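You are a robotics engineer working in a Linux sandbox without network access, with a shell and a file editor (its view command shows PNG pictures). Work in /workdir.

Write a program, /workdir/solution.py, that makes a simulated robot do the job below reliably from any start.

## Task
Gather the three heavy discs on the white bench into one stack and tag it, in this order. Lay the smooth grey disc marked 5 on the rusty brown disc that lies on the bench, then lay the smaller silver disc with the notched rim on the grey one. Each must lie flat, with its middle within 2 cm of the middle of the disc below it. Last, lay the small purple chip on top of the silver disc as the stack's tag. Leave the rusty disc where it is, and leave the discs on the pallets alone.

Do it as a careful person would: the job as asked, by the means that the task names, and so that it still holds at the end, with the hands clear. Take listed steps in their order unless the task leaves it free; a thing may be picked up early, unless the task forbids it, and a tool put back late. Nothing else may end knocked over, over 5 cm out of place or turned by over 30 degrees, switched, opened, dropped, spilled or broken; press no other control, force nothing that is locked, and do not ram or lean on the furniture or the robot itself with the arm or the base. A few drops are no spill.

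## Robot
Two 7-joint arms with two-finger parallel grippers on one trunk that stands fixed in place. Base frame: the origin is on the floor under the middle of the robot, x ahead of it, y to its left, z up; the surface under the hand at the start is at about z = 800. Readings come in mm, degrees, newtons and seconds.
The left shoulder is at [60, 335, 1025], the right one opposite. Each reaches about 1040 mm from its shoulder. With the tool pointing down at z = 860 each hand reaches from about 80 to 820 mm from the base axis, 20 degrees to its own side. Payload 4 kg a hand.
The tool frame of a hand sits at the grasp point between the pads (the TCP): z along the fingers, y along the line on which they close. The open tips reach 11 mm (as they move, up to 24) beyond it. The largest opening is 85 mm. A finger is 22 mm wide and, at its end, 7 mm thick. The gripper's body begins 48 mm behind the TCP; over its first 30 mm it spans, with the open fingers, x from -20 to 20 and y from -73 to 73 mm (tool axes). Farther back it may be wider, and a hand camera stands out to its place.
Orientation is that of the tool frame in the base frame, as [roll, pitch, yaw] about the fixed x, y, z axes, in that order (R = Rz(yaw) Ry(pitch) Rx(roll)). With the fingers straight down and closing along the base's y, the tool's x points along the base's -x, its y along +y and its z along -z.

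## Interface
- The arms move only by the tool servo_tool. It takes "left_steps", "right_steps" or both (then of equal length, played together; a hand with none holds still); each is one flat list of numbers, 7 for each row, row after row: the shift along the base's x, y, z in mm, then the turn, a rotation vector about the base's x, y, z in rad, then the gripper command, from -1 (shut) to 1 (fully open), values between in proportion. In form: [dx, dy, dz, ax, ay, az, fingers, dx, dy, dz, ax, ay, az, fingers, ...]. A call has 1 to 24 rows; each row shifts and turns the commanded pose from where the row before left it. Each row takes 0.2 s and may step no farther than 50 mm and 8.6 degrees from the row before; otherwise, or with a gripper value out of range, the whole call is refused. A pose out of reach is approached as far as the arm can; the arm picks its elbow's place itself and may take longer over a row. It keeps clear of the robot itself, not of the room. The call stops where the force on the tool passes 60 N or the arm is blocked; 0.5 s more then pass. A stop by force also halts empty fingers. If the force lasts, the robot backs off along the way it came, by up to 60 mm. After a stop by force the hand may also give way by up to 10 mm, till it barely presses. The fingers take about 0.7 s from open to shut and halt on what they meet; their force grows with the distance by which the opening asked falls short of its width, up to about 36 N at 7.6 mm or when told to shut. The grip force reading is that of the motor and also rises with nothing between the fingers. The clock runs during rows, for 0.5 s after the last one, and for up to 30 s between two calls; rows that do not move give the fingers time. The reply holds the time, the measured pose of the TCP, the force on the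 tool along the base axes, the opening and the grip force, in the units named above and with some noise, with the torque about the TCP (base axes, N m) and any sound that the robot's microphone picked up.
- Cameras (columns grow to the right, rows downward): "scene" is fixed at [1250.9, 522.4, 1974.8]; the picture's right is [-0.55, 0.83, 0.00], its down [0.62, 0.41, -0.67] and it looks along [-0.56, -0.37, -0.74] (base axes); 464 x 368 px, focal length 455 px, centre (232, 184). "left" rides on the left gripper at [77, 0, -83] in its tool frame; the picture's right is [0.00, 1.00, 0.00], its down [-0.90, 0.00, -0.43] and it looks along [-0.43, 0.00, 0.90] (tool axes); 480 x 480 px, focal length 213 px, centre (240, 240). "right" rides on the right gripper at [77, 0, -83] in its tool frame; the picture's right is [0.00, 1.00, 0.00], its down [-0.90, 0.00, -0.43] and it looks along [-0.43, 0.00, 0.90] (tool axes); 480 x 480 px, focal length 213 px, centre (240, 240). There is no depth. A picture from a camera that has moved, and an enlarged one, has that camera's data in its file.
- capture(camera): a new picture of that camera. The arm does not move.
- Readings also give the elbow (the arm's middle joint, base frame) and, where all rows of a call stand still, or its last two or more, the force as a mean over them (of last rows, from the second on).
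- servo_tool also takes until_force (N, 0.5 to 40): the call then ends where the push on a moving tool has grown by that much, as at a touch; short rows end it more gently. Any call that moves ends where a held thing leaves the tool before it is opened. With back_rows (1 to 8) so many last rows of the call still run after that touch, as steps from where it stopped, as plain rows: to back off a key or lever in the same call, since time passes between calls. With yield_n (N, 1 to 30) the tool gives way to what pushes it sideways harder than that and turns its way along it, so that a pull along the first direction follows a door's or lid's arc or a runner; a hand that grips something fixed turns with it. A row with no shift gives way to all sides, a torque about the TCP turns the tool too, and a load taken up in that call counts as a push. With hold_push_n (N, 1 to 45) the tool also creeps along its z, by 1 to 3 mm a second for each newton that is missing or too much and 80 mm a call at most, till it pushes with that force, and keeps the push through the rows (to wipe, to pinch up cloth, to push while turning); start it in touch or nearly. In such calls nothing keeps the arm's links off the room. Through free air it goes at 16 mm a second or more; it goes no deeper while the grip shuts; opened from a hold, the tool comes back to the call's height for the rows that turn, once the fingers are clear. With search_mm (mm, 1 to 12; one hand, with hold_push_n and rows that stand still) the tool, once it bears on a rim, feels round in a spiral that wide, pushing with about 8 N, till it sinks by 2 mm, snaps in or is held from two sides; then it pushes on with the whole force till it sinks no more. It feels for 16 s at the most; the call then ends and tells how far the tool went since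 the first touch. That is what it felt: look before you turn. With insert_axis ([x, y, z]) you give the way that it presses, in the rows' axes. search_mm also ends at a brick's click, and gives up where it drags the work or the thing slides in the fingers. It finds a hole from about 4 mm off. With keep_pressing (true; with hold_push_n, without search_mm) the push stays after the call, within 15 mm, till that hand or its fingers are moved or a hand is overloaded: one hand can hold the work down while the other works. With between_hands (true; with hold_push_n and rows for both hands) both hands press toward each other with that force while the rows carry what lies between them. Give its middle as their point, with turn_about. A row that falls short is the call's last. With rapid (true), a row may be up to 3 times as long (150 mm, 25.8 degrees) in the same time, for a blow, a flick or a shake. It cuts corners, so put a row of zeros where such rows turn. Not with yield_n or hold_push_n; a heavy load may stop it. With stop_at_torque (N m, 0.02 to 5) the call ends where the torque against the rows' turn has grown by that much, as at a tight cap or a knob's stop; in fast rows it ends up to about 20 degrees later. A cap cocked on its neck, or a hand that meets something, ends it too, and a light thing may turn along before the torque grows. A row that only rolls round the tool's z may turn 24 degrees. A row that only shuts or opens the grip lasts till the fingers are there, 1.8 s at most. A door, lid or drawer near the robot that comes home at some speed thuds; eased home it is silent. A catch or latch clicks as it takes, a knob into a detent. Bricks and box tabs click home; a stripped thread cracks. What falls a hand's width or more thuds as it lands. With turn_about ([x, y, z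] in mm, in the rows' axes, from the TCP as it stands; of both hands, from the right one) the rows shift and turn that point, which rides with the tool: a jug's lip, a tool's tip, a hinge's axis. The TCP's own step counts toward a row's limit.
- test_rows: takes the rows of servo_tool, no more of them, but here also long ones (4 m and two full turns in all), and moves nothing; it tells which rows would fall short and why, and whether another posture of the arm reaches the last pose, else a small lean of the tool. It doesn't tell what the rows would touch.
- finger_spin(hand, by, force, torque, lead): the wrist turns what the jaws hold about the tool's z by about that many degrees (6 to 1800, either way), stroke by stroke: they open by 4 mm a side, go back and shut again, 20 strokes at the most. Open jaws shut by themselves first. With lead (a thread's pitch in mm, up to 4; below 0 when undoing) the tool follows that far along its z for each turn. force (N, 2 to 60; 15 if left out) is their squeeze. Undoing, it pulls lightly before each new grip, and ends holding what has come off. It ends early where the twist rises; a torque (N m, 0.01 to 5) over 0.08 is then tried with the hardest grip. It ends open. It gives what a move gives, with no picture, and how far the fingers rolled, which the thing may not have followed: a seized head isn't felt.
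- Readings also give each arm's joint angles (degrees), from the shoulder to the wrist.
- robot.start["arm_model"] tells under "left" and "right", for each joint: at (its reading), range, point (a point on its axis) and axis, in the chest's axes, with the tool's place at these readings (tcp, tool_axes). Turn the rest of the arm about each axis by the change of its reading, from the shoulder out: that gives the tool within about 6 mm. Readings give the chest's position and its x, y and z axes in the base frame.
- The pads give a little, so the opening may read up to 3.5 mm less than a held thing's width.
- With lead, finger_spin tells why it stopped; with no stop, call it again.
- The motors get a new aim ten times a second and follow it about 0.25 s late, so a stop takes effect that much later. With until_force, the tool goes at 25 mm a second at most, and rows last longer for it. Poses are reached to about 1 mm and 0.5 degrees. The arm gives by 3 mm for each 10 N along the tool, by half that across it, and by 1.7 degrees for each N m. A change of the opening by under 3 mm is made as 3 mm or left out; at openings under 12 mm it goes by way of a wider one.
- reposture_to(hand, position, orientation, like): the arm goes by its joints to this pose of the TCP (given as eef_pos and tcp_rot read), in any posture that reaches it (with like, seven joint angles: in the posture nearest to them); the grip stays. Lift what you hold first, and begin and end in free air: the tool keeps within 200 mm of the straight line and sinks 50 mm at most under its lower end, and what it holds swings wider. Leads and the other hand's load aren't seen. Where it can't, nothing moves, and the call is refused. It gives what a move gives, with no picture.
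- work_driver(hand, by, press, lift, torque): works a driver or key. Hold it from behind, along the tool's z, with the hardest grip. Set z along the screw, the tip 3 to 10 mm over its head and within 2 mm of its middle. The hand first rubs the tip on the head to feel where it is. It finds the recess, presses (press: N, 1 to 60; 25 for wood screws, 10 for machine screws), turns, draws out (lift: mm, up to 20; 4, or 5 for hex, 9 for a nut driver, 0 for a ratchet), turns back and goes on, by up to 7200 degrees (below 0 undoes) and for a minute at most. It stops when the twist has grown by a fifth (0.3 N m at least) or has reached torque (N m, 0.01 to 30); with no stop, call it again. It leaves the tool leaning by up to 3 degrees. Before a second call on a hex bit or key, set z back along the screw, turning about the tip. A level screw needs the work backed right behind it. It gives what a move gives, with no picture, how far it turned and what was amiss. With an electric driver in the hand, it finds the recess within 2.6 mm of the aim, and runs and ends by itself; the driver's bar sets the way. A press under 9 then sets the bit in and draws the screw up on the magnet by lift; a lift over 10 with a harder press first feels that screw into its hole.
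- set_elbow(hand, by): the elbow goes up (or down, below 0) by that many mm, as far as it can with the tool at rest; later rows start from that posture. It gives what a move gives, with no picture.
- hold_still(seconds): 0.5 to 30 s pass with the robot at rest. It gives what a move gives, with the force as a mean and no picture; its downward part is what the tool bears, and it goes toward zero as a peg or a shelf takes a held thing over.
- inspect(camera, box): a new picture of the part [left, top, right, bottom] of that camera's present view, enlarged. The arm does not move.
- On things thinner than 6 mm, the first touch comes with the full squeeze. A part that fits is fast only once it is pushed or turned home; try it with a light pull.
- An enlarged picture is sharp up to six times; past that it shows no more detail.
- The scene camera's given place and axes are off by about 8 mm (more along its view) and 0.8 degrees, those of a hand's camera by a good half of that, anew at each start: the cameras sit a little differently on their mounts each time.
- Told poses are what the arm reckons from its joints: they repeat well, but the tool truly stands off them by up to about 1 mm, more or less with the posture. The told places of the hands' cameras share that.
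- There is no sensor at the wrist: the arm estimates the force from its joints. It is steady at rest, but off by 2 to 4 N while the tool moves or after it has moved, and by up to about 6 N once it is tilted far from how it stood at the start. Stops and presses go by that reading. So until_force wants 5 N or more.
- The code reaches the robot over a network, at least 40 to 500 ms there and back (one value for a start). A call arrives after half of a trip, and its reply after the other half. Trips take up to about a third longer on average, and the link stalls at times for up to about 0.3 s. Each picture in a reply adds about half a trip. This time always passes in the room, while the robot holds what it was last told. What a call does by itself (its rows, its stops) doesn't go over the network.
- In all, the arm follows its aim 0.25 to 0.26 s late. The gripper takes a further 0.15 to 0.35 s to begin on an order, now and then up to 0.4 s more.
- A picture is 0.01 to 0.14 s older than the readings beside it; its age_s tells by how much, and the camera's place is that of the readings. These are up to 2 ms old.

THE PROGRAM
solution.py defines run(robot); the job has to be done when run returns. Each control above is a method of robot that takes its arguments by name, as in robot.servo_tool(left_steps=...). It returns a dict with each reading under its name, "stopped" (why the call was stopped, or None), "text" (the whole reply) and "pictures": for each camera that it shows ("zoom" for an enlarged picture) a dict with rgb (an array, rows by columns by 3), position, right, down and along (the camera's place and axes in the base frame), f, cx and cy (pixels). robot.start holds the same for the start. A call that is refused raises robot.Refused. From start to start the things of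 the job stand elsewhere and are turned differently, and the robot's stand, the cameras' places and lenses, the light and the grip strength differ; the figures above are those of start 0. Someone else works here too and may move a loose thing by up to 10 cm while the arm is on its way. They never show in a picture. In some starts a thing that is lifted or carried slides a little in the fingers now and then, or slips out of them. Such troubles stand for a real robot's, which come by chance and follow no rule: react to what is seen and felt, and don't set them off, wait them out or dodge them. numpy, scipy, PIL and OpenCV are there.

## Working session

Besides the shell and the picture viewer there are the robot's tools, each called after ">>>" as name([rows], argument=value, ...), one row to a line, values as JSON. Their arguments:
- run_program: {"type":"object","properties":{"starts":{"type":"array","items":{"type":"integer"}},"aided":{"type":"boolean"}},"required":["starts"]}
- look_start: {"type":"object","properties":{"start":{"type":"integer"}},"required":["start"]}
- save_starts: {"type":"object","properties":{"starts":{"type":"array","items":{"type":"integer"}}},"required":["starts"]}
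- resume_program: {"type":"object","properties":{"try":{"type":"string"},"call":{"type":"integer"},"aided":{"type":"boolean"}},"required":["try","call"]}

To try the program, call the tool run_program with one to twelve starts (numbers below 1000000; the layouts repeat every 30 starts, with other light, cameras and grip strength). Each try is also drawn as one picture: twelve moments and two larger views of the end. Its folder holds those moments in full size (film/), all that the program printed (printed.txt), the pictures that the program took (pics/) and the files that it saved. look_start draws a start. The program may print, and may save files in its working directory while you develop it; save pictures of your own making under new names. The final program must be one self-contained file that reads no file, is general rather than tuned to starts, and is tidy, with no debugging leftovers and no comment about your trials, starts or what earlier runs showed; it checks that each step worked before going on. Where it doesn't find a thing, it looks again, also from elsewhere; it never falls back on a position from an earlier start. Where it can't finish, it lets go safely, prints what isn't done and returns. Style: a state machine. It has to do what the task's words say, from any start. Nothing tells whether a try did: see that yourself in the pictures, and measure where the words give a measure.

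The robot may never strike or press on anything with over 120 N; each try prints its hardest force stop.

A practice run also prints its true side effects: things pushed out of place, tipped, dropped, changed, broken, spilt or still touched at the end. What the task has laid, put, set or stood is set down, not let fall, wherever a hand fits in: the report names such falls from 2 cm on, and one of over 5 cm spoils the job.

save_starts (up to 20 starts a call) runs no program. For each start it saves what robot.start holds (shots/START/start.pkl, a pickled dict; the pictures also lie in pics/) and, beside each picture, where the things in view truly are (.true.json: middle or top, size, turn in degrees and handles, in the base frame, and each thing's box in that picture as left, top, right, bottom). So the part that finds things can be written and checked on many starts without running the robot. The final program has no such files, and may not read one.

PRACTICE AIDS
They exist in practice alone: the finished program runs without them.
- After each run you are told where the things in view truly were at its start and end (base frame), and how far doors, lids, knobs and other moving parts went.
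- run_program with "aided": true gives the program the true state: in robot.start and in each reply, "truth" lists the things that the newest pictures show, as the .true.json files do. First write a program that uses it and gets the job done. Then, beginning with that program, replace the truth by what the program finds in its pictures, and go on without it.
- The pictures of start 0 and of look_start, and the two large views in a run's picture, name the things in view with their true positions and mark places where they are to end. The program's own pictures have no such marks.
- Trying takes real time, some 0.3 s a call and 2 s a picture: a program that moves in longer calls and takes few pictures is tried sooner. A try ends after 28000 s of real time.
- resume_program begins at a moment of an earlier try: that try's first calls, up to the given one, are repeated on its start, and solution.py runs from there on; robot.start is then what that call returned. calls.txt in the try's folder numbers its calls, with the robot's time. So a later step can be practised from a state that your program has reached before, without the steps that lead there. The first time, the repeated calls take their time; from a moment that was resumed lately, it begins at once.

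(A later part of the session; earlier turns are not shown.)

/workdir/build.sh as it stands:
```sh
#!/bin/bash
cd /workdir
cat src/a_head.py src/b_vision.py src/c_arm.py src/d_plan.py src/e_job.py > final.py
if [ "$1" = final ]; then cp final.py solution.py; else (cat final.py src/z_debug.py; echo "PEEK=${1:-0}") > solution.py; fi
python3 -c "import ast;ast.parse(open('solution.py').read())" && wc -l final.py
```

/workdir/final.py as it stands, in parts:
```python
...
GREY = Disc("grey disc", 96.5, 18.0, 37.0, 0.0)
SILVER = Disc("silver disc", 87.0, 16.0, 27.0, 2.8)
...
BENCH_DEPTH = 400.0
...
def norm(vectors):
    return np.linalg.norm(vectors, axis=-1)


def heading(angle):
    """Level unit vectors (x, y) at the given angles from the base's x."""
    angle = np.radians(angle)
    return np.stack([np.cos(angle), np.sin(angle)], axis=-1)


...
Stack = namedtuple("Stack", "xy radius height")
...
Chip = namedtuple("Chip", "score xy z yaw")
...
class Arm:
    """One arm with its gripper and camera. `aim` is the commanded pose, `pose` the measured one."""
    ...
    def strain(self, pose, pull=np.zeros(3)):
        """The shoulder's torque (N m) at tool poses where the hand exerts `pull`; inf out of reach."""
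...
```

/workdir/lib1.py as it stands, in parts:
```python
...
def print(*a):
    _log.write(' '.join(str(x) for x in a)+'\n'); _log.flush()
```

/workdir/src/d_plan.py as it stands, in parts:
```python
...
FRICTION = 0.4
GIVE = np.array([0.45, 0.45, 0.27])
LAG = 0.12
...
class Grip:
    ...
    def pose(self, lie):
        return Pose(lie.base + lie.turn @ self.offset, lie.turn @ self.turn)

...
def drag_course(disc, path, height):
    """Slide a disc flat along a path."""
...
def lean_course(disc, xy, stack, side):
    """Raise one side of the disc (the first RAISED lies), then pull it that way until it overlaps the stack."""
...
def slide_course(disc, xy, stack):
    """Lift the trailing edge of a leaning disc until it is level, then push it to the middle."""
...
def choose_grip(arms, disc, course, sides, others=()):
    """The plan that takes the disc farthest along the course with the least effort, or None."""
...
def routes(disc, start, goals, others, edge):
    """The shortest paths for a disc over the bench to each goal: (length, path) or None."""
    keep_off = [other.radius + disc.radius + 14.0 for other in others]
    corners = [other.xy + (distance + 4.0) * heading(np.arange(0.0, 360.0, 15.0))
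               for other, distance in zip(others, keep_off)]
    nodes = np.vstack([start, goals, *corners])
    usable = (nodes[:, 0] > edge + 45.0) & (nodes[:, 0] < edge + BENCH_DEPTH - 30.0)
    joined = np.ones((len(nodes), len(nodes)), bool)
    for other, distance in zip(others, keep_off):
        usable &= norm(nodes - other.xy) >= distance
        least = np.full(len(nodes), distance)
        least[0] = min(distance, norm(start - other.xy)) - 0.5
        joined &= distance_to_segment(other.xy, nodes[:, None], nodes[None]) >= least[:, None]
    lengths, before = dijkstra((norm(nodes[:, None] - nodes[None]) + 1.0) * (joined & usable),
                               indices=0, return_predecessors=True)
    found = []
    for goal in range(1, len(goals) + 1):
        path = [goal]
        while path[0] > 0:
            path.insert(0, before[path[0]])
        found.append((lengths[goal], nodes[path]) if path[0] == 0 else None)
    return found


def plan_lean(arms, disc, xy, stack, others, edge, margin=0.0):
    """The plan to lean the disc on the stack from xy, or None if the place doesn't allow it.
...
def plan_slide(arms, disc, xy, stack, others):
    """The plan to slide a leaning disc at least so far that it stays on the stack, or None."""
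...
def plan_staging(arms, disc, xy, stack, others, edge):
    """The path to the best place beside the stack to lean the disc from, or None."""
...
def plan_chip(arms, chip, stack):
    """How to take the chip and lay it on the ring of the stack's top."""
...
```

View /workdir/runs/020_start46/film.png

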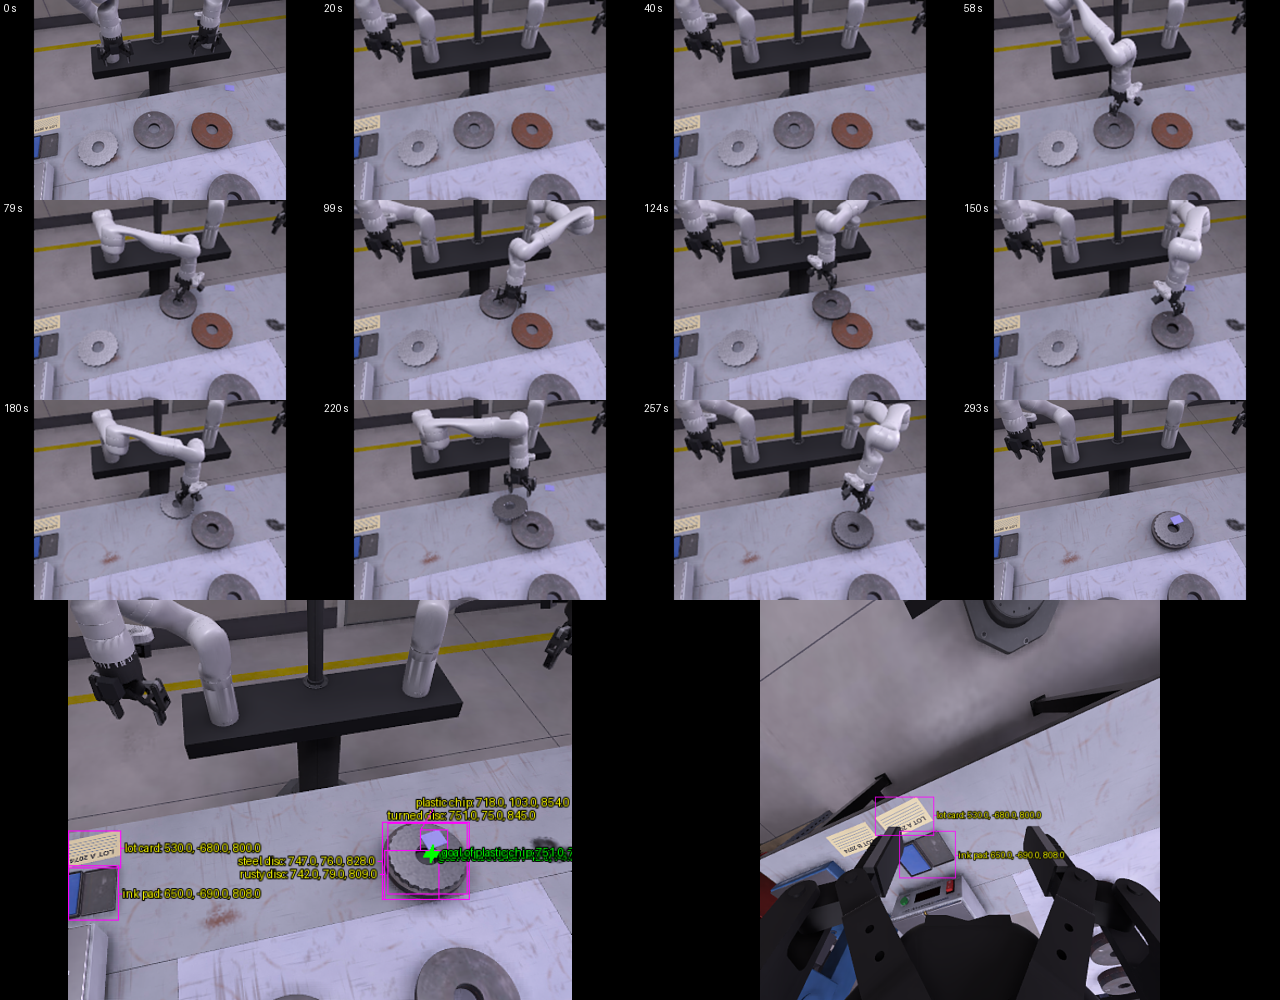

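```bash
cd /workdir && sed -n '/^PICK_CHIP/,$p' runs/015_start28/log.txt | sed 's/ q [-0-9,]*//; s/ T [-0-9.,]*//; s/| ste.*| pla/pla/' | grep -v 'chip None\|bench\|right' | cut -c1-170; sed -n '/^LAY_CHIP/,$p' runs/012_start0/log.txt | sed 's/ q [-0-9,]*//; s/ T [-0-9.,]*//; s/| ste.*| pla/pla/' | grep -v 'chip None\|bench\|right' | cut -c1-170 | head -8
```

```text
PICK_CHIP 3 t247 rust 647,165 grey 645,168 silv 644,170
    look 24 left 535,517,906 pla 537,523,801 t0
      chip ('0.92', '535,524', 800.0, np.float64(129.0), ('-2,1', 1))
      l t254 p 534.8,523.9,878.7 e -0.2,-0.1,-0.1 er 0.3,-0.2,-0.1 F -0,-0,0 g 58.4/0 
      l t256 p 535.4,523.6,826.5 e 0.4,-0.4,-0.3 er -0.3,0.1,-0.1 F 1,-0,-1 g 58.4/0 
      l t258 p 535.1,523.6,819.3 e 0.1,-0.4,8.5 er -0.1,-0.2,-0.1 F 2,0,1 g 58.4/0 stopped in row 6 (left hand): the force on the tool changed by as much as was asked; th
      l t259 p 535.0,524.1,823.1 e 0.0,0.1,0.2 er 0.4,0.0,-0.1 F 2,-0,-1 g 58.4/0 
      l t261 p 535.4,524.7,824.2 e 0.4,0.6,1.1 er -0.1,0.0,-0.1 F -1,1,1 g 0.0/32 
  !! Setback('the fingers did not close on the chip')
RECOVER 3 t261 rust 647,165 grey 645,168 silv 644,170
SURVEY 3 t264 rust 647,165 grey 645,168 silv 644,170
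    look 25 left 490,301,1150 pla 517,439,801 t0
      chip ('0.86', '516,439', 800.0, np.float64(132.0), ('-1,0', -2))
CALIBRATE 3 t273 rust 647,165 grey 645,168 silv 644,170
PICK_CHIP 3 t273 rust 647,165 grey 645,168 silv 644,170
    look 27 left 516,439,905 pla 517,439,801 t0
      chip ('0.92', '515,440', 800.0, np.float64(135.0), ('-2,1', 1))
      l t283 p 515.0,439.9,878.2 e 0.0,-0.1,-0.6 er -0.2,0.2,0.0 F -0,-1,0 g 58.4/0 
      l t284 p 514.8,439.6,827.1 e -0.2,-0.4,0.3 er 0.1,-0.2,0.1 F 1,-2,-0 g 58.4/0 
      l t286 p 515.2,439.7,819.3 e 0.2,-0.3,8.5 er 0.0,-0.1,0.1 F -0,-2,2 g 58.4/0 stopped in row 7 (left hand): the force on the tool changed by as much as was asked; th
      l t287 p 514.9,440.1,822.9 e -0.1,0.1,0.0 er -0.1,0.1,0.1 F -1,-1,0 g 58.4/0 
      l t290 p 514.6,440.4,823.1 e -0.3,0.3,0.2 er 0.0,0.0,0.0 F -1,-1,0 g 40.0/40 
LAY_CHIP 3 t290 rust 647,165 grey 645,168 silv 644,170
      l t292 p 581.1,300.7,872.0 e -43.9,91.3,-12.0 er -0.1,-0.1,0.1 F 0,-1,-1 g 28.8/0 stopped in row 10 (left hand): the held thing left the tool; the commanded pose is
  !! Setback('the chip slipped out')
RECOVER 3 t292 rust 647,165 grey 645,168 silv 644,170
      l t294 p 581.1,300.5,872.2 e 0.0,-0.2,0.2 er -0.1,0.1,-0.1 F 0,0,-2 g 44.0/0 
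SURVEY 3 t298 rust 647,165 grey 645,168 silv 644,170
    look 28 left 489,301,1150 pla 564,338,801 t0
      chip ('0.84', '563,338', 800.0, np.float64(138.0), ('-1,0', 3))
CALIBRATE 3 t306 rust 647,165 grey 645,168 silv 644,170
PICK_CHIP 3 t306 rust 647,165 grey 645,168 silv 644,170
    look 30 left 563,337,905 pla 564,338,801 t0
      chip ('0.93', '563,339', 800.0, np.float64(135.0), ('-1,1', 0))
      l t316 p 562.8,338.9,878.5 e -0.2,-0.1,-0.3 er 0.3,-0.3,-0.1 F 1,-0,0 g 58.4/0 
      l t318 p 562.7,338.6,827.5 e -0.3,-0.4,0.7 er 0.1,0.1,0.0 F 1,-1,-0 g 58.4/0 
      l t320 p 563.0,338.5,819.1 e 0.0,-0.5,8.3 er 0.1,0.1,0.0 F -1,-1,2 g 58.4/0 stopped in row 7 (left hand): the force on the tool changed by as much as was asked; the
      l t321 p 563.8,339.0,823.1 e 0.8,0.0,0.4 er -0.4,-0.1,-0.0 F 1,-2,-2 g 58.4/0 
      l t323 p 563.7,339.0,823.2 e -0.1,0.0,0.1 er -0.0,-0.0,-0.1 F 1,-2,-2 g 40.0/39 
LAY_CHIP 3 t323 rust 647,165 grey 645,168 silv 644,170
      l t324 p 587.4,288.1,883.3 e -37.5,78.7,-0.7 er 0.1,0.1,0.4 F 1,-0,-1 g 23.6/1 stopped in row 6 (left hand): the held thing left the tool; the commanded pose is now
  !! Setback('the chip slipped out')
RECOVER 3 t324 rust 647,165 grey 645,168 silv 644,170
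      l t326 p 587.4,287.9,883.4 e 0.0,-0.2,0.1 er -0.1,0.1,0.0 F 2,-0,-1 g 38.8/0 
SURVEY 3 t330 rust 647,165 grey 645,168 silv 644,170
    look 31 left 490,300,1149 pla 574,312,801 t0
      chip ('0.84', '572,312', 800.0, np.float64(138.0), ('-2,0', 2))
CALIBRATE 3 t338 rust 647,165 grey 645,168 silv 644,170
PICK_CHIP 3 t338 rust 647,165 grey 645,168 silv 644,170
    look 33 left 572,312,906 pla 574,312,801 t0
      chip ('0.93', '572,312', 800.0, np.float64(138.0), ('-2,0', 2))
      l t349 p 571.1,311.5,878.5 e -0.9,-0.5,-0.3 er 0.1,-0.1,0.0 F -0,-1,1 g 58.4/0 
      l t350 p 572.3,311.7,826.7 e 0.3,-0.3,-0.1 er 0.1,-0.1,0.0 F 0,-2,-1 g 58.4/0 
      l t352 p 572.7,311.9,819.5 e 0.7,-0.1,8.7 er -0.0,0.3,0.0 F -1,-1,-0 g 58.4/0 stopped in row 8 (left hand): the force on the tool changed by as much as was asked; t
      l t353 p 572.1,312.9,822.4 e 0.1,0.9,-0.7 er -0.4,-0.0,-0.0 F 1,-1,-3 g 58.4/0 
      l t355 p 571.8,312.7,823.0 e -0.3,-0.2,0.6 er 0.0,-0.1,0.0 F 2,-1,-3 g 40.0/40 
LAY_CHIP 3 t355 rust 647,165 grey 645,168 silv 644,170
      l t358 p 623.8,208.8,883.4 e -0.3,-0.2,-0.6 er 0.3,-0.1,0.1 F 2,0,-2 g 40.0/40 
      l t358 p 623.7,208.7,881.2 e -0.4,-0.3,-0.8 er 0.2,-0.1,0.1 F 1,-1,-1 g 40.0/40 
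      l t360 p 624.2,208.5,876.0 e 0.1,-0.5,10.0 er 0.2,-0.1,0.1 F 1,-2,-0 g 40.0/40 stopped in row 6 (left hand): the force on the tool changed by as much as was asked; 
      l t361 p 624.2,208.5,876.0 e 0.0,0.0,-0.3 er 0.0,-0.0,0.0 F 1,-2,-0 g 40.0/40 
      l t363 p 624.2,208.5,876.1 e 0.0,0.0,-0.2 er 0.0,-0.0,0.0 F 1,-2,-1 g 54.8/0 
    look 34 left 624,209,971 pla 625,208,854 t0
      chip ('0.92', '623,209', 852.0, np.float64(138.0), ('-2,1', 0))
FINISH 3 t366 rust 647,165 grey 645,168 silv 644,170
RECOVER 3 t366 rust 647,165 grey 645,168 silv 644,170
LAY_CHIP 3 t300 rust 600,64 grey 605,66 silv 606,68
      l t302 p 561.9,421.8,833.6 e -38.6,309.5,-50.4 er 0.2,0.6,0.2 F 0,1,-2 g 22.4/1 stopped in row 5 (left hand): the held thing left the tool; the commanded pose is no
         truth ste 603,65,828 t0 rus 601,66,809 t0 tur 605,68,845 t0 pla 555,456,801 t0
  !! Setback('the chip slipped out')
RECOVER 3 t302 rust 600,64 grey 605,66 silv 606,68
      l t304 p 562.0,421.7,833.6 e 0.1,-0.1,0.0 er 0.0,0.0,0.0 F 1,1,-1 g 37.0/0 
         truth ste 603,65,828 t0 rus 601,66,809 t0 tur 605,68,845 t0 pla 555,456,801 t0
SURVEY 3 t308 rust 600,64 grey 605,66 silv 606,68
```

```bash
cd /workdir && python3 - <<'E'
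def sub(f,a,b,n=1):
    s=open(f).read(); assert s.count(a)>=1,(f,a); open(f,'w').write(s.replace(a,b) if n==0 else s.replace(a,b,n))
P='src/d_plan.py'
sub(P,"GIVE = np.array([0.45, 0.45, 0.27])","GIVE = np.array([0.2, 0.2, 0.27])")
sub(P,"(nodes[:, 0] < edge + BENCH_DEPTH - 30.0)","(nodes[:, 0] < edge + BENCH_DEPTH - disc.radius)")
E
cat > mc.py <<'E'
import pickle,json,time,sys
from multiprocessing import Pool
exec(''.join(open(f'src/{f}.py').read() for f in ('a_head','b_vision','c_arm','d_plan')))
EDGE=[420,470,420,470,420,470,370,420,370,470,420,420,420,470,370,470,470,420,420,370,370,470,420,470,420,420,420,370,470,370]
class Rb: start=pickle.load(open('shots/0/start.pkl','rb'))
arms=[Arm(Rb,'left'),Arm(Rb,'right')]
def one(a):
    s,mv=a; rng=np.random.default_rng(s); s%=30
    T={t['name']:t for t in json.load(open(f'shots/{s}/pics/000_scene.true.json'))['things']}
    RAD={'steel disc':96.5,'rusty disc':94.5,'turned disc':87.,'plastic chip':32.}
    P={k:np.array(T[k]['centre'][:2]) for k in RAD}; E=EDGE[s]
    for _ in range(200 if mv in RAD else 0):
        q=P[mv]+rng.uniform(50,100)*heading(rng.uniform(0,360))
        if E+.6*RAD[mv]+10<q[0]<E+400-.6*RAD[mv] and all(norm(q-P[k])>RAD[k]+RAD[mv]+3 for k in RAD if k!=mv): P[mv]=q; break
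    for k in P: P[k]=P[k]+rng.normal(0,3,2)
    E=E+rng.uniform(-7,7); chip=Stack(P['plastic chip'],32.,3.); out=[]; worst=0; bad=False
    for disc,xy,stack,others in ((GREY,P['steel disc'],Stack(P['rusty disc'],94.5,18.),[chip,Stack(P['turned disc'],87.,16.)]),(SILVER,P['turned disc'],Stack(P['rusty disc']+rng.normal(0,3,2),96.5,36.),[chip])):
        for k in range(10):
            d=norm(xy-stack.xy)
            if d<8: break
            if d<stack.radius: c=drag_course(disc,np.array([xy,stack.xy]),stack.height); p=choose_grip(arms,disc,c,np.arange(0,360,15.)); n='CEN'
            elif d<stack.radius+disc.radius-5: c=slide_course(disc,xy,stack); p=plan_slide(arms,disc,xy,stack,others); n='SL'
            else:
                here=plan_lean(arms,disc,xy,stack,others,E); st=plan_staging(arms,disc,xy,stack,others,E)
                if here and (not st or here.cost<st.cost+.8): p=here; c=lean_course(disc,xy,stack,p.grip.side); n='LEAN'
                elif st: c=drag_course(disc,st.path,0); p=choose_grip(arms,disc,c,np.arange(0,360,15.),[stack,*others]); n='DR'
                else: p=None;n='stage'
            if not p: out.append(n+' NONE'); bad=True; break
            lean=np.degrees(np.arcsin(norm(p.grip.turn[:2,2]))); t=p.grip.arm.strain(p.grip.pose(c.lies),c.pulls)[:p.count].max()
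            out.append('%s%s%s'%(n,'/l%.0f'%lean if lean>1 else '','/t%.1f'%t if t>35 else '')); bad|=(n in('LEAN','SL') and lean>15) or t>36.3 or k>5
            xy=c.lies.base[p.count-1,:2]+rng.normal(0,2,2)
    try: plan_chip(arms,Chip(1,P['plastic chip'],800.,T['plastic chip']['yaw']),Stack(P['rusty disc'],87.,52.))
    except Setback: out.append('CHIP NONE'); bad=True
    if bad: print(s,mv[:5],P.get(mv,np.zeros(1)).round(),round(E),*out,flush=True)
if __name__=='__main__':
    with Pool(2) as p: p.map(one,[(s,m) for m in sys.argv[2:] for s in range(int(sys.argv[1]))],chunksize=2)
E
OMP_NUM_THREADS=1 timeout 570 python3 mc.py 30 none 'steel disc' 'turned disc' 'plastic chip'
```

```text
(no output)
```

```bash
cd /workdir && ./build.sh 0 && (OMP_NUM_THREADS=1 nohup sh -c "python3 mc.py 60 'steel disc' 'turned disc' 'plastic chip' 'rusty disc'; echo finished" > mc.txt 2>&1 &)
```

```text
1057 final.py
```

>>> run_program(starts=[60,62,63,64,66,67,68,70,71,72,73,75], aided=true)

```text
start 60: the program ran to its end; ended at 251 s after 136 calls; force stops 0; side effects: none; picture: runs/021_start60/film.png
truly, at the start (base frame, mm): steel disc middle [669.0, -243.0, 809.0], turned -84.0 degrees; rusty disc middle [600.0, 65.0, 809.0], turned 117.0 degrees; turned disc middle [650.0, -488.0, 808.0], turned 95.0 degrees; plastic chip middle [476.0, 447.0, 801.0], turned 13.0 degrees
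truly, at the end (base frame, mm): steel disc middle [600.0, 67.0, 828.0], turned -82.0 degrees; rusty disc middle [600.0, 65.0, 809.0], turned 117.0 degrees; turned disc middle [601.0, 69.0, 845.0], turned 99.0 degrees; plastic chip middle [590.0, 113.0, 854.0], turned 12.0 degrees; bore plug middle [530.0, 640.0, 857.0], turned -90.0 degrees; lot card middle [480.0, -730.0, 800.0], its own corners [[439.0, -669.0, 800.0], [445.0, -795.0, 800.0], [521.0, -792.0, 800.0], [514.0, -665.0, 801.0]], 100% lying open; brush pot middle [520.0, 770.0, 855.0], turned -90.0 degrees; ink pad middle [600.0, -740.0, 808.0], turned 0.0 degrees; demagnetiser switch middle [709.0, -711.0, 839.0], turned to 8.0 degrees (shut 8.0, open -8.0)
truly, parts that move: magnet knob turns from -55 (shut) to 55 (open) degrees: -55 at the start, -55 to -55 on the way, -55 at the end; demagnetiser switch turns from 8 (shut) to -8 (open) degrees: 8 at the start, 8 to 8 on the way, 8 at the end
The discs are stacked and tagged.

start 62: the program ran to its end; ended at 307 s after 151 calls; force stops 0; side effects: none; picture: runs/021_start62/film.png
truly, at the start (base frame, mm): steel disc middle [678.0, -163.0, 809.0], turned -178.0 degrees; rusty disc middle [531.0, 123.0, 809.0], turned 116.0 degrees; turned disc middle [553.0, -440.0, 808.0], turned -105.0 degrees; plastic chip middle [767.0, 471.0, 801.0], turned 142.0 degrees
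truly, at the end (base frame, mm): steel disc middle [534.0, 126.0, 828.0], turned -178.0 degrees; rusty disc middle [531.0, 124.0, 809.0], turned 116.0 degrees; turned disc middle [535.0, 129.0, 845.0], turned -102.0 degrees; plastic chip middle [563.0, 164.0, 854.0], turned 141.0 degrees; bore plug middle [530.0, 690.0, 857.0], turned -90.0 degrees; lot card middle [480.0, -680.0, 800.0], its own corners [[439.0, -619.0, 800.0], [445.0, -745.0, 800.0], [521.0, -741.0, 800.0], [515.0, -615.0, 801.0]], 100% lying open; ink pad middle [600.0, -690.0, 808.0], turned 0.0 degrees; demagnetiser switch middle [710.0, -661.0, 839.0], turned to 8.0 degrees (shut 8.0, open -8.0)
truly, parts that move: demagnetiser switch turns from 8 (shut) to -8 (open) degrees: 8 at the start, 8 to 8 on the way, 8 at the end
The discs are stacked and tagged.

start 63: the program ran to its end; ended at 284 s after 146 calls; force stops 0; side effects: none; picture: runs/021_start63/film.png
truly, at the start (base frame, mm): steel disc middle [590.0, -166.0, 809.0], turned 1.0 degrees; rusty disc middle [668.0, 180.0, 809.0], turned 80.0 degrees; turned disc middle [660.0, -369.0, 808.0], turned 87.0 degrees; plastic chip middle [702.0, 504.0, 801.0], turned -58.0 degrees
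truly, at the end (base frame, mm): steel disc middle [667.0, 181.0, 828.0], turned 0.0 degrees; rusty disc middle [669.0, 181.0, 809.0], turned 80.0 degrees; turned disc middle [666.0, 181.0, 845.0], turned 84.0 degrees; plastic chip middle [670.0, 225.0, 854.0], turned -57.0 degrees; bore plug middle [580.0, 690.0, 857.0], turned -90.0 degrees; lot card middle [530.0, -680.0, 800.0], its own corners [[489.0, -619.0, 800.0], [495.0, -745.0, 800.0], [571.0, -742.0, 800.0], [564.0, -615.0, 801.0]], 100% lying open; ink pad middle [650.0, -690.0, 808.0], turned 0.0 degrees; brush pot middle [570.0, 820.0, 855.0], turned -90.0 degrees
truly, parts that move: magnet knob turns from -55 (shut) to 55 (open) degrees: -55 at the start, -55 to -55 on the way, -55 at the end
The discs are stacked and tagged.

start 64: the program ran to its end; ended at 355 s after 173 calls; force stops 0; side effects: none; picture: runs/021_start64/film.png
truly, at the start (base frame, mm): steel disc middle [652.0, -152.0, 809.0], turned -77.0 degrees; rusty disc middle [623.0, 160.0, 809.0], turned -176.0 degrees; turned disc middle [545.0, -499.0, 808.0], turned -7.0 degrees; plastic chip middle [716.0, 552.0, 801.0], turned -23.0 degrees
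truly, at the end (base frame, mm): steel disc middle [620.0, 162.0, 828.0], turned -76.0 degrees; rusty disc middle [624.0, 161.0, 809.0], turned -176.0 degrees; turned disc middle [616.0, 164.0, 845.0], turned -7.0 degrees; plastic chip middle [625.0, 208.0, 854.0], turned -24.0 degrees; bore plug middle [530.0, 690.0, 857.0], turned -90.0 degrees; lot card middle [480.0, -680.0, 800.0], its own corners [[439.0, -619.0, 800.0], [445.0, -745.0, 800.0], [521.0, -741.0, 800.0], [515.0, -615.0, 801.0]], 100% lying open; ink pad middle [600.0, -690.0, 808.0], turned 0.0 degrees; demagnetiser switch middle [710.0, -661.0, 839.0], turned to 8.0 degrees (shut 8.0, open -8.0); oiling brush middle [520.0, 848.0, 909.0], turned -90.0 degrees; brush pot middle [520.0, 820.0, 855.0], turned -90.0 degrees
truly, parts that move: demagnetiser switch turns from 8 (shut) to -8 (open) degrees: 8 at the start, 8 to 8 on the way, 8 at the end; magnet knob turns from -55 (shut) to 55 (open) degrees: -55 at the start, -55 to -55 on the way, -55 at the end; scale power key slides from 0 (shut) to 4 (open) mm: -0 at the start, -0 to -0 on the way, -0 at the end
Setback: the fingers did not close on the chip.
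The discs are stacked and tagged.

start 66: the program ran to its end; ended at 384 s after 169 calls; force stops 0; side effects: none; picture: runs/021_start66/film.png
truly, at the start (base frame, mm): steel disc middle [490.0, -94.0, 809.0], turned -164.0 degrees; rusty disc middle [513.0, 162.0, 809.0], turned 170.0 degrees; turned disc middle [533.0, -365.0, 808.0], turned -48.0 degrees; plastic chip middle [609.0, 410.0, 801.0], turned 88.0 degrees
truly, at the end (base frame, mm): steel disc middle [515.0, 163.0, 828.0], turned -167.0 degrees; rusty disc middle [513.0, 162.0, 809.0], turned 170.0 degrees; turned disc middle [520.0, 166.0, 845.0], turned -52.0 degrees; plastic chip middle [548.0, 225.0, 854.0], turned 99.0 degrees; bore plug middle [480.0, 690.0, 857.0], turned -90.0 degrees; lot card middle [430.0, -680.0, 800.0], its own corners [[389.0, -619.0, 800.0], [395.0, -745.0, 800.0], [471.0, -742.0, 800.0], [464.0, -615.0, 801.0]], 100% lying open; demagnetiser switch middle [659.0, -661.0, 839.0], turned to 8.0 degrees (shut 8.0, open -8.0); ink pad middle [550.0, -690.0, 808.0], turned 0.0 degrees; oiling brush middle [470.0, 848.0, 909.0], turned -90.0 degrees; magnet knob middle [642.0, 751.0, 833.0], turned to -55.0 degrees (shut -55.0, open 55.0); brush pot middle [470.0, 820.0, 855.0], turned -90.0 degrees; hand magnet middle [680.0, 750.0, 868.0], turned -90.0 degrees
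truly, parts that move: magnet knob turns from -55 (shut) to 55 (open) degrees: -55 at the start, -55 to -55 on the way, -55 at the end; demagnetiser switch turns from 8 (shut) to -8 (open) degrees: 8 at the start, 8 to 8 on the way, 8 at the end
Setback: the fingers did not close on the chip.
Setback: the chip slipped out.
The discs are stacked and tagged.

start 67: the program ran to its end; ended at 265 s after 142 calls; force stops 0; side effects: none; picture: runs/021_start67/film.png
truly, at the start (base frame, mm): steel disc middle [537.0, -214.0, 809.0], turned -164.0 degrees; rusty disc middle [528.0, 104.0, 809.0], turned -63.0 degrees; turned disc middle [535.0, -467.0, 808.0], turned 171.0 degrees; plastic chip middle [573.0, 364.0, 801.0], turned 115.0 degrees
truly, at the end (base frame, mm): steel disc middle [529.0, 105.0, 828.0], turned -166.0 degrees; rusty disc middle [528.0, 104.0, 809.0], turned -63.0 degrees; turned disc middle [529.0, 108.0, 845.0], turned 173.0 degrees; plastic chip middle [539.0, 154.0, 854.0], turned 114.0 degrees; bore plug middle [530.0, 640.0, 857.0], turned -90.0 degrees; lot card middle [480.0, -730.0, 800.0], its own corners [[439.0, -669.0, 800.0], [445.0, -795.0, 800.0], [521.0, -792.0, 800.0], [514.0, -665.0, 801.0]], 100% lying open; magnet knob middle [691.0, 701.0, 833.0], turned to -55.0 degrees (shut -55.0, open 55.0); ink pad middle [600.0, -740.0, 808.0], turned 0.0 degrees; demagnetiser switch middle [709.0, -711.0, 839.0], turned to 8.0 degrees (shut 8.0, open -8.0)
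truly, parts that move: magnet knob turns from -55 (shut) to 55 (open) degrees: -55 at the start, -55 to -55 on the way, -55 at the end; demagnetiser switch turns from 8 (shut) to -8 (open) degrees: 8 at the start, 8 to 8 on the way, 8 at the end
The discs are stacked and tagged.

start 68: the program ran to its end; ended at 310 s after 175 calls; force stops 0; side effects: none; picture: runs/021_start68/film.png
truly, at the start (base frame, mm): steel disc middle [558.0, -161.0, 809.0], turned 15.0 degrees; rusty disc middle [534.0, 118.0, 809.0], turned -149.0 degrees; turned disc middle [544.0, -480.0, 808.0], turned 113.0 degrees; plastic chip middle [700.0, 369.0, 801.0], turned 113.0 degrees
truly, at the end (base frame, mm): steel disc middle [540.0, 116.0, 828.0], turned 13.0 degrees; rusty disc middle [535.0, 119.0, 809.0], turned -149.0 degrees; turned disc middle [540.0, 118.0, 845.0], turned 110.0 degrees; plastic chip middle [565.0, 154.0, 854.0], turned 113.0 degrees; lot card middle [430.0, -680.0, 800.0], its own corners [[389.0, -619.0, 800.0], [395.0, -745.0, 800.0], [471.0, -742.0, 800.0], [464.0, -615.0, 801.0]], 100% lying open; demagnetiser switch middle [659.0, -661.0, 839.0], turned to 8.0 degrees (shut 8.0, open -8.0); ink pad middle [550.0, -690.0, 808.0], turned 0.0 degrees; magnet knob middle [642.0, 751.0, 833.0], turned to -55.0 degrees (shut -55.0, open 55.0); hand magnet middle [680.0, 750.0, 868.0], turned -90.0 degrees
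truly, parts that move: magnet knob turns from -55 (shut) to 55 (open) degrees: -55 at the start, -55 to -55 on the way, -55 at the end; demagnetiser switch turns from 8 (shut) to -8 (open) degrees: 8 at the start, 8 to 8 on the way, 8 at the end
Setback: the fingers did not close on the chip.
Setback: the fingers did not close on the chip.
The discs are stacked and tagged.

start 70: the program ran to its end; ended at 329 s after 159 calls; force stops 0; side effects: none; picture: runs/021_start70/film.png
truly, at the start (base frame, mm): steel disc middle [518.0, -189.0, 809.0], turned -129.0 degrees; rusty disc middle [559.0, 125.0, 809.0], turned 36.0 degrees; turned disc middle [538.0, -507.0, 808.0], turned 175.0 degrees; plastic chip middle [640.0, 432.0, 801.0], turned -80.0 degrees
truly, at the end (base frame, mm): steel disc middle [563.0, 124.0, 828.0], turned -131.0 degrees; rusty disc middle [559.0, 125.0, 809.0], turned 36.0 degrees; turned disc middle [567.0, 123.0, 845.0], turned 175.0 degrees; plastic chip middle [581.0, 163.0, 854.0], turned -72.0 degrees; bore plug middle [530.0, 640.0, 857.0], turned -90.0 degrees; oiling brush middle [520.0, 798.0, 909.0], turned -90.0 degrees; lot card middle [480.0, -730.0, 800.0], its own corners [[439.0, -669.0, 800.0], [445.0, -795.0, 800.0], [521.0, -791.0, 800.0], [515.0, -665.0, 801.0]], 100% lying open; brush pot middle [520.0, 770.0, 855.0], turned -90.0 degrees; magnet knob middle [691.0, 701.0, 833.0], turned to -55.0 degrees (shut -55.0, open 55.0); ink pad middle [600.0, -740.0, 808.0], turned 0.0 degrees; demagnetiser switch middle [710.0, -711.0, 839.0], turned to 8.0 degrees (shut 8.0, open -8.0); hand magnet middle [730.0, 700.0, 868.0], turned -90.0 degrees
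truly, parts that move: magnet knob turns from -55 (shut) to 55 (open) degrees: -55 at the start, -55 to -55 on the way, -55 at the end; demagnetiser switch turns from 8 (shut) to -8 (open) degrees: 8 at the start, 8 to 8 on the way, 8 at the end
Setback: the chip slipped out.
The discs are stacked and tagged.

start 71: the program ran to its end; ended at 330 s after 160 calls; force stops 0; side effects: none; picture: runs/021_start71/film.png
truly, at the start (base frame, mm): steel disc middle [608.0, -112.0, 809.0], turned 66.0 degrees; rusty disc middle [521.0, 164.0, 809.0], turned 97.0 degrees; turned disc middle [533.0, -369.0, 808.0], turned 86.0 degrees; plastic chip middle [649.0, 432.0, 801.0], turned 149.0 degrees
truly, at the end (base frame, mm): steel disc middle [520.0, 166.0, 828.0], turned 68.0 degrees; rusty disc middle [521.0, 164.0, 809.0], turned 97.0 degrees; turned disc middle [523.0, 168.0, 845.0], turned 82.0 degrees; plastic chip middle [544.0, 208.0, 854.0], turned 150.0 degrees; lot card middle [480.0, -630.0, 800.0], its own corners [[439.0, -569.0, 800.0], [445.0, -695.0, 800.0], [521.0, -692.0, 800.0], [515.0, -565.0, 801.0]], 100% lying open; ink pad middle [600.0, -640.0, 808.0], turned 0.0 degrees; demagnetiser switch middle [709.0, -611.0, 839.0], turned to 8.0 degrees (shut 8.0, open -8.0); lot card middle [480.0, -790.0, 801.0], its own corners [[444.0, -725.0, 800.0], [440.0, -852.0, 800.0], [516.0, -855.0, 800.0], [520.0, -728.0, 800.0]], 100% lying open; rubber stamp middle [580.0, -800.0, 837.0], turned -90.0 degrees
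truly, parts that move: demagnetiser switch turns from 8 (shut) to -8 (open) degrees: 8 at the start, 8 to 8 on the way, 8 at the end; magnet knob turns from -55 (shut) to 55 (open) degrees: -55 at the start, -55 to -55 on the way, -55 at the end
Setback: the chip slipped out.
The discs are stacked and tagged.

start 72: the program ran to its end; ended at 271 s after 141 calls; force stops 0; side effects: none; picture: runs/021_start72/film.png
truly, at the start (base frame, mm): steel disc middle [607.0, -224.0, 809.0], turned 95.0 degrees; rusty disc middle [611.0, 101.0, 809.0], turned -52.0 degrees; turned disc middle [604.0, -521.0, 808.0], turned 112.0 degrees; plastic chip middle [761.0, 332.0, 801.0], turned -60.0 degrees; demagnetiser switch middle [709.0, -711.0, 839.0], turned to 8.0 degrees (shut 8.0, open -8.0); lot card middle [480.0, -730.0, 800.0], its own corners [[439.0, -669.0, 800.0], [445.0, -795.0, 800.0], [521.0, -792.0, 800.0], [514.0, -665.0, 801.0]], 100% lying open; ink pad middle [600.0, -740.0, 808.0], turned 0.0 degrees
truly, at the end (base frame, mm): steel disc middle [613.0, 102.0, 828.0], turned 94.0 degrees; rusty disc middle [611.0, 101.0, 809.0], turned -52.0 degrees; turned disc middle [612.0, 102.0, 845.0], turned 113.0 degrees; plastic chip middle [639.0, 137.0, 854.0], turned -59.0 degrees; lot card middle [480.0, -730.0, 800.0], its own corners [[439.0, -669.0, 800.0], [445.0, -795.0, 800.0], [521.0, -792.0, 800.0], [514.0, -665.0, 801.0]], 100% lying open; magnet knob middle [691.0, 701.0, 833.0], turned to -55.0 degrees (shut -55.0, open 55.0); ink pad middle [600.0, -740.0, 808.0], turned 0.0 degrees; demagnetiser switch middle [709.0, -711.0, 839.0], turned to 8.0 degrees (shut 8.0, open -8.0); hand magnet middle [730.0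, 700.0, 868.0], turned -90.0 degrees
truly, parts that move: demagnetiser switch turns from 8 (shut) to -8 (open) degrees: 8 at the start, 8 to 8 on the way, 8 at the end; magnet knob turns from -55 (shut) to 55 (open) degrees: -55 at the start, -55 to -55 on the way, -55 at the end
The discs are stacked and tagged.

start 73: the program ran to its end; ended at 262 s after 143 calls; force stops 0; side effects: none; picture: runs/021_start73/film.png
truly, at the start (base frame, mm): steel disc middle [584.0, -118.0, 809.0], turned 28.0 degrees; rusty disc middle [557.0, 162.0, 809.0], turned 93.0 degrees; turned disc middle [613.0, -417.0, 808.0], turned -165.0 degrees; plastic chip middle [562.0, 367.0, 801.0], turned -136.0 degrees
truly, at the end (base frame, mm): steel disc middle [560.0, 162.0, 828.0], turned 27.0 degrees; rusty disc middle [557.0, 162.0, 809.0], turned 93.0 degrees; turned disc middle [566.0, 163.0, 845.0], turned -165.0 degrees; plastic chip middle [566.0, 207.0, 854.0], turned -135.0 degrees; lot card middle [530.0, -680.0, 800.0], its own corners [[489.0, -619.0, 800.0], [495.0, -745.0, 800.0], [571.0, -742.0, 800.0], [564.0, -615.0, 801.0]], 100% lying open; ink pad middle [650.0, -690.0, 808.0], turned 0.0 degrees
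The discs are stacked and tagged.

start 75: the program ran to its end; ended at 260 s after 144 calls; force stops 0; side effects: none; picture: runs/021_start75/film.png
truly, at the start (base frame, mm): steel disc middle [608.0, -143.0, 809.0], turned 13.0 degrees; rusty disc middle [572.0, 124.0, 809.0], turned 82.0 degrees; turned disc middle [628.0, -380.0, 808.0], turned -18.0 degrees; plastic chip middle [762.0, 204.0, 801.0], turned -63.0 degrees
truly, at the end (base frame, mm): steel disc middle [575.0, 127.0, 828.0], turned 10.0 degrees; rusty disc middle [572.0, 125.0, 809.0], turned 82.0 degrees; turned disc middle [579.0, 129.0, 845.0], turned -20.0 degrees; plastic chip middle [620.0, 147.0, 854.0], turned -62.0 degrees; bore plug middle [580.0, 690.0, 857.0], turned -90.0 degrees; lot card middle [530.0, -680.0, 800.0], its own corners [[489.0, -619.0, 800.0], [495.0, -745.0, 800.0], [571.0, -742.0, 800.0], [564.0, -615.0, 801.0]], 100% lying open; ink pad middle [650.0, -690.0, 808.0], turned 0.0 degrees; brush pot middle [570.0, 820.0, 855.0], turned -90.0 degrees; demagnetiser switch middle [759.0, -661.0, 839.0], turned to 8.0 degrees (shut 8.0, open -8.0)
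truly, parts that move: demagnetiser switch turns from 8 (shut) to -8 (open) degrees: 8 at the start, 8 to 8 on the way, 8 at the end
The discs are stacked and tagged.
```

```bash
cd /workdir && python3 sm.py 021; cat mc.txt
```

```text
021_start60 t 247 grip 32 err [(2.0, 'grey'), (2.0, 'silv')] score [(0.74, 'rust'), (0.76, 'silv')]
     surv stag1(r) stag1 lean(r) slid(r) stag2(r) stag2(r) stag2 lean(r) slid(r) pick lay_ fini reco
021_start62 t 300 grip 37 err [(2.5, 'silv'), (2.7, 'grey')] score [(0.71, 'rust'), (0.79, 'grey')]
     surv stag1(r) stag1 lean(r) slid(r) SLIP slid(r) stag2(r) stag2 lean(r) slid(r) pick lay_ fini reco
021_start63 t 278 grip 42 err [(2.8, 'silv'), (2.8, 'silv')] score [(0.71, 'rust'), (0.73, 'silv')]
     surv stag1(l) stag1 lean(l) slid(l) stag2(r) stag2 lean(l) slid(l) pick lay_ fini reco
021_start64 t 351 grip 33 err [(4.2, 'rust'), (4.3, 'grey')] score [(0.71, 'rust'), (0.76, 'rust')]
     surv stag1(r) stag1 lean(l) slid(l) SLIP slid(l) stag2(r) stag2 lean(l) slid(l) pick !!'the fingers did not close on the chip') reco SLIP surv pick lay_ fini reco
021_start66 t 378 grip 31 err [(2.6, 'grey'), (2.9, 'grey')] score [(0.75, 'silv'), (0.8, 'rust')]
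     surv stag1(l) stag1 lean(r) SLIP slid(r) stag2(r) stag2 lean(r) slid(r) SLIP slid(r) pick !!'the fingers did not close on the chip') reco surv pick lay_ SLIP !!'the chip slipped out') reco surv fini reco
021_start67 t 261 grip 37 err [(2.3, 'grey'), (2.5, 'grey')] score [(0.82, 'grey'), (0.85, 'grey')]
     surv stag1(l) stag1 lean(r) slid(r) stag2(r) stag2 lean(r) slid(r) pick lay_ fini reco
021_start68 t 306 grip 29 err [(2.5, 'grey'), (2.5, 'rust')] score [(0.68, 'rust'), (0.81, 'silv')]
     surv stag1(l) stag1 lean(r) slid(r) stag2(r) stag2 lean(r) slid(r) pick !!'the fingers did not close on the chip') reco SLIP surv pick !!'the fingers did not close on the chip') reco SLIP surv pick lay_ fini reco
021_start70 t 322 grip 35 err [(2.5, 'grey'), (2.7, 'grey')] score [(0.74, 'rust'), (0.77, 'silv')]
     surv stag1(l) stag1 lean(r) slid(r) stag2(r) stag2 lean(r) SLIP slid(r) pick lay_ SLIP !!'the chip slipped out') reco surv pick lay_ fini reco
021_start71 t 323 grip 27 err [(1.4, 'grey'), (1.6, 'silv')] score [(0.75, 'silv'), (0.77, 'grey')]
     surv stag1(l) stag1 lean(r) slid(r) stag2(r) stag2 lean(r) slid(r) pick lay_ SLIP !!'the chip slipped out') reco surv pick lay_ fini reco
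021_start72 t 266 grip 22 err [(1.3, 'silv'), (1.8, 'silv')] score [(0.79, 'silv'), (0.81, 'grey')]
     surv stag1(r) stag1 lean(r) slid(r) stag2(r) stag2 lean(r) slid(r) pick lay_ fini reco
021_start73 t 258 grip 26 err [(2.1, 'silv'), (2.3, 'grey')] score [(0.82, 'grey'), (0.83, 'rust')]
     surv stag1(l) stag1 lean(r) slid(r) stag2(r) stag2 lean(r) slid(r) pick lay_ fini reco
021_start75 t 255 grip 37 err [(2.1, 'grey'), (2.1, 'silv')] score [(0.81, 'rust'), (0.81, 'silv')]
     surv stag1(l) stag1 lean(r) slid(r) stag2(r) stag2 lean(r) slid(r) pick lay_ fini reco
```

```bash
cd /workdir; cat mc.txt; ps aux | grep mc.py | head; wc -l src/*.py; cat build.sh
```

```text
agent     3859  0.0  0.1   5260  4216 ?        S    06:37   0:00 sh -c python3 mc.py 60 'steel disc' 'turned disc' 'plastic chip' 'rusty disc'; echo finished
agent     4215  0.0  0.0   4320  2652 ?        S    06:51   0:00 grep mc.py
  100 src/a_head.py
  230 src/b_vision.py
  154 src/c_arm.py
  252 src/d_plan.py
  321 src/e_job.py
   68 src/z_debug.py
 1125 total
#!/bin/bash
cd /workdir
cat src/a_head.py src/b_vision.py src/c_arm.py src/d_plan.py src/e_job.py > final.py
if [ "$1" = final ]; then cp final.py solution.py; else (cat final.py src/z_debug.py; echo "PEEK=${1:-0}") > solution.py; fi
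python3 -c "import ast;ast.parse(open('solution.py').read())" && wc -l final.py
```

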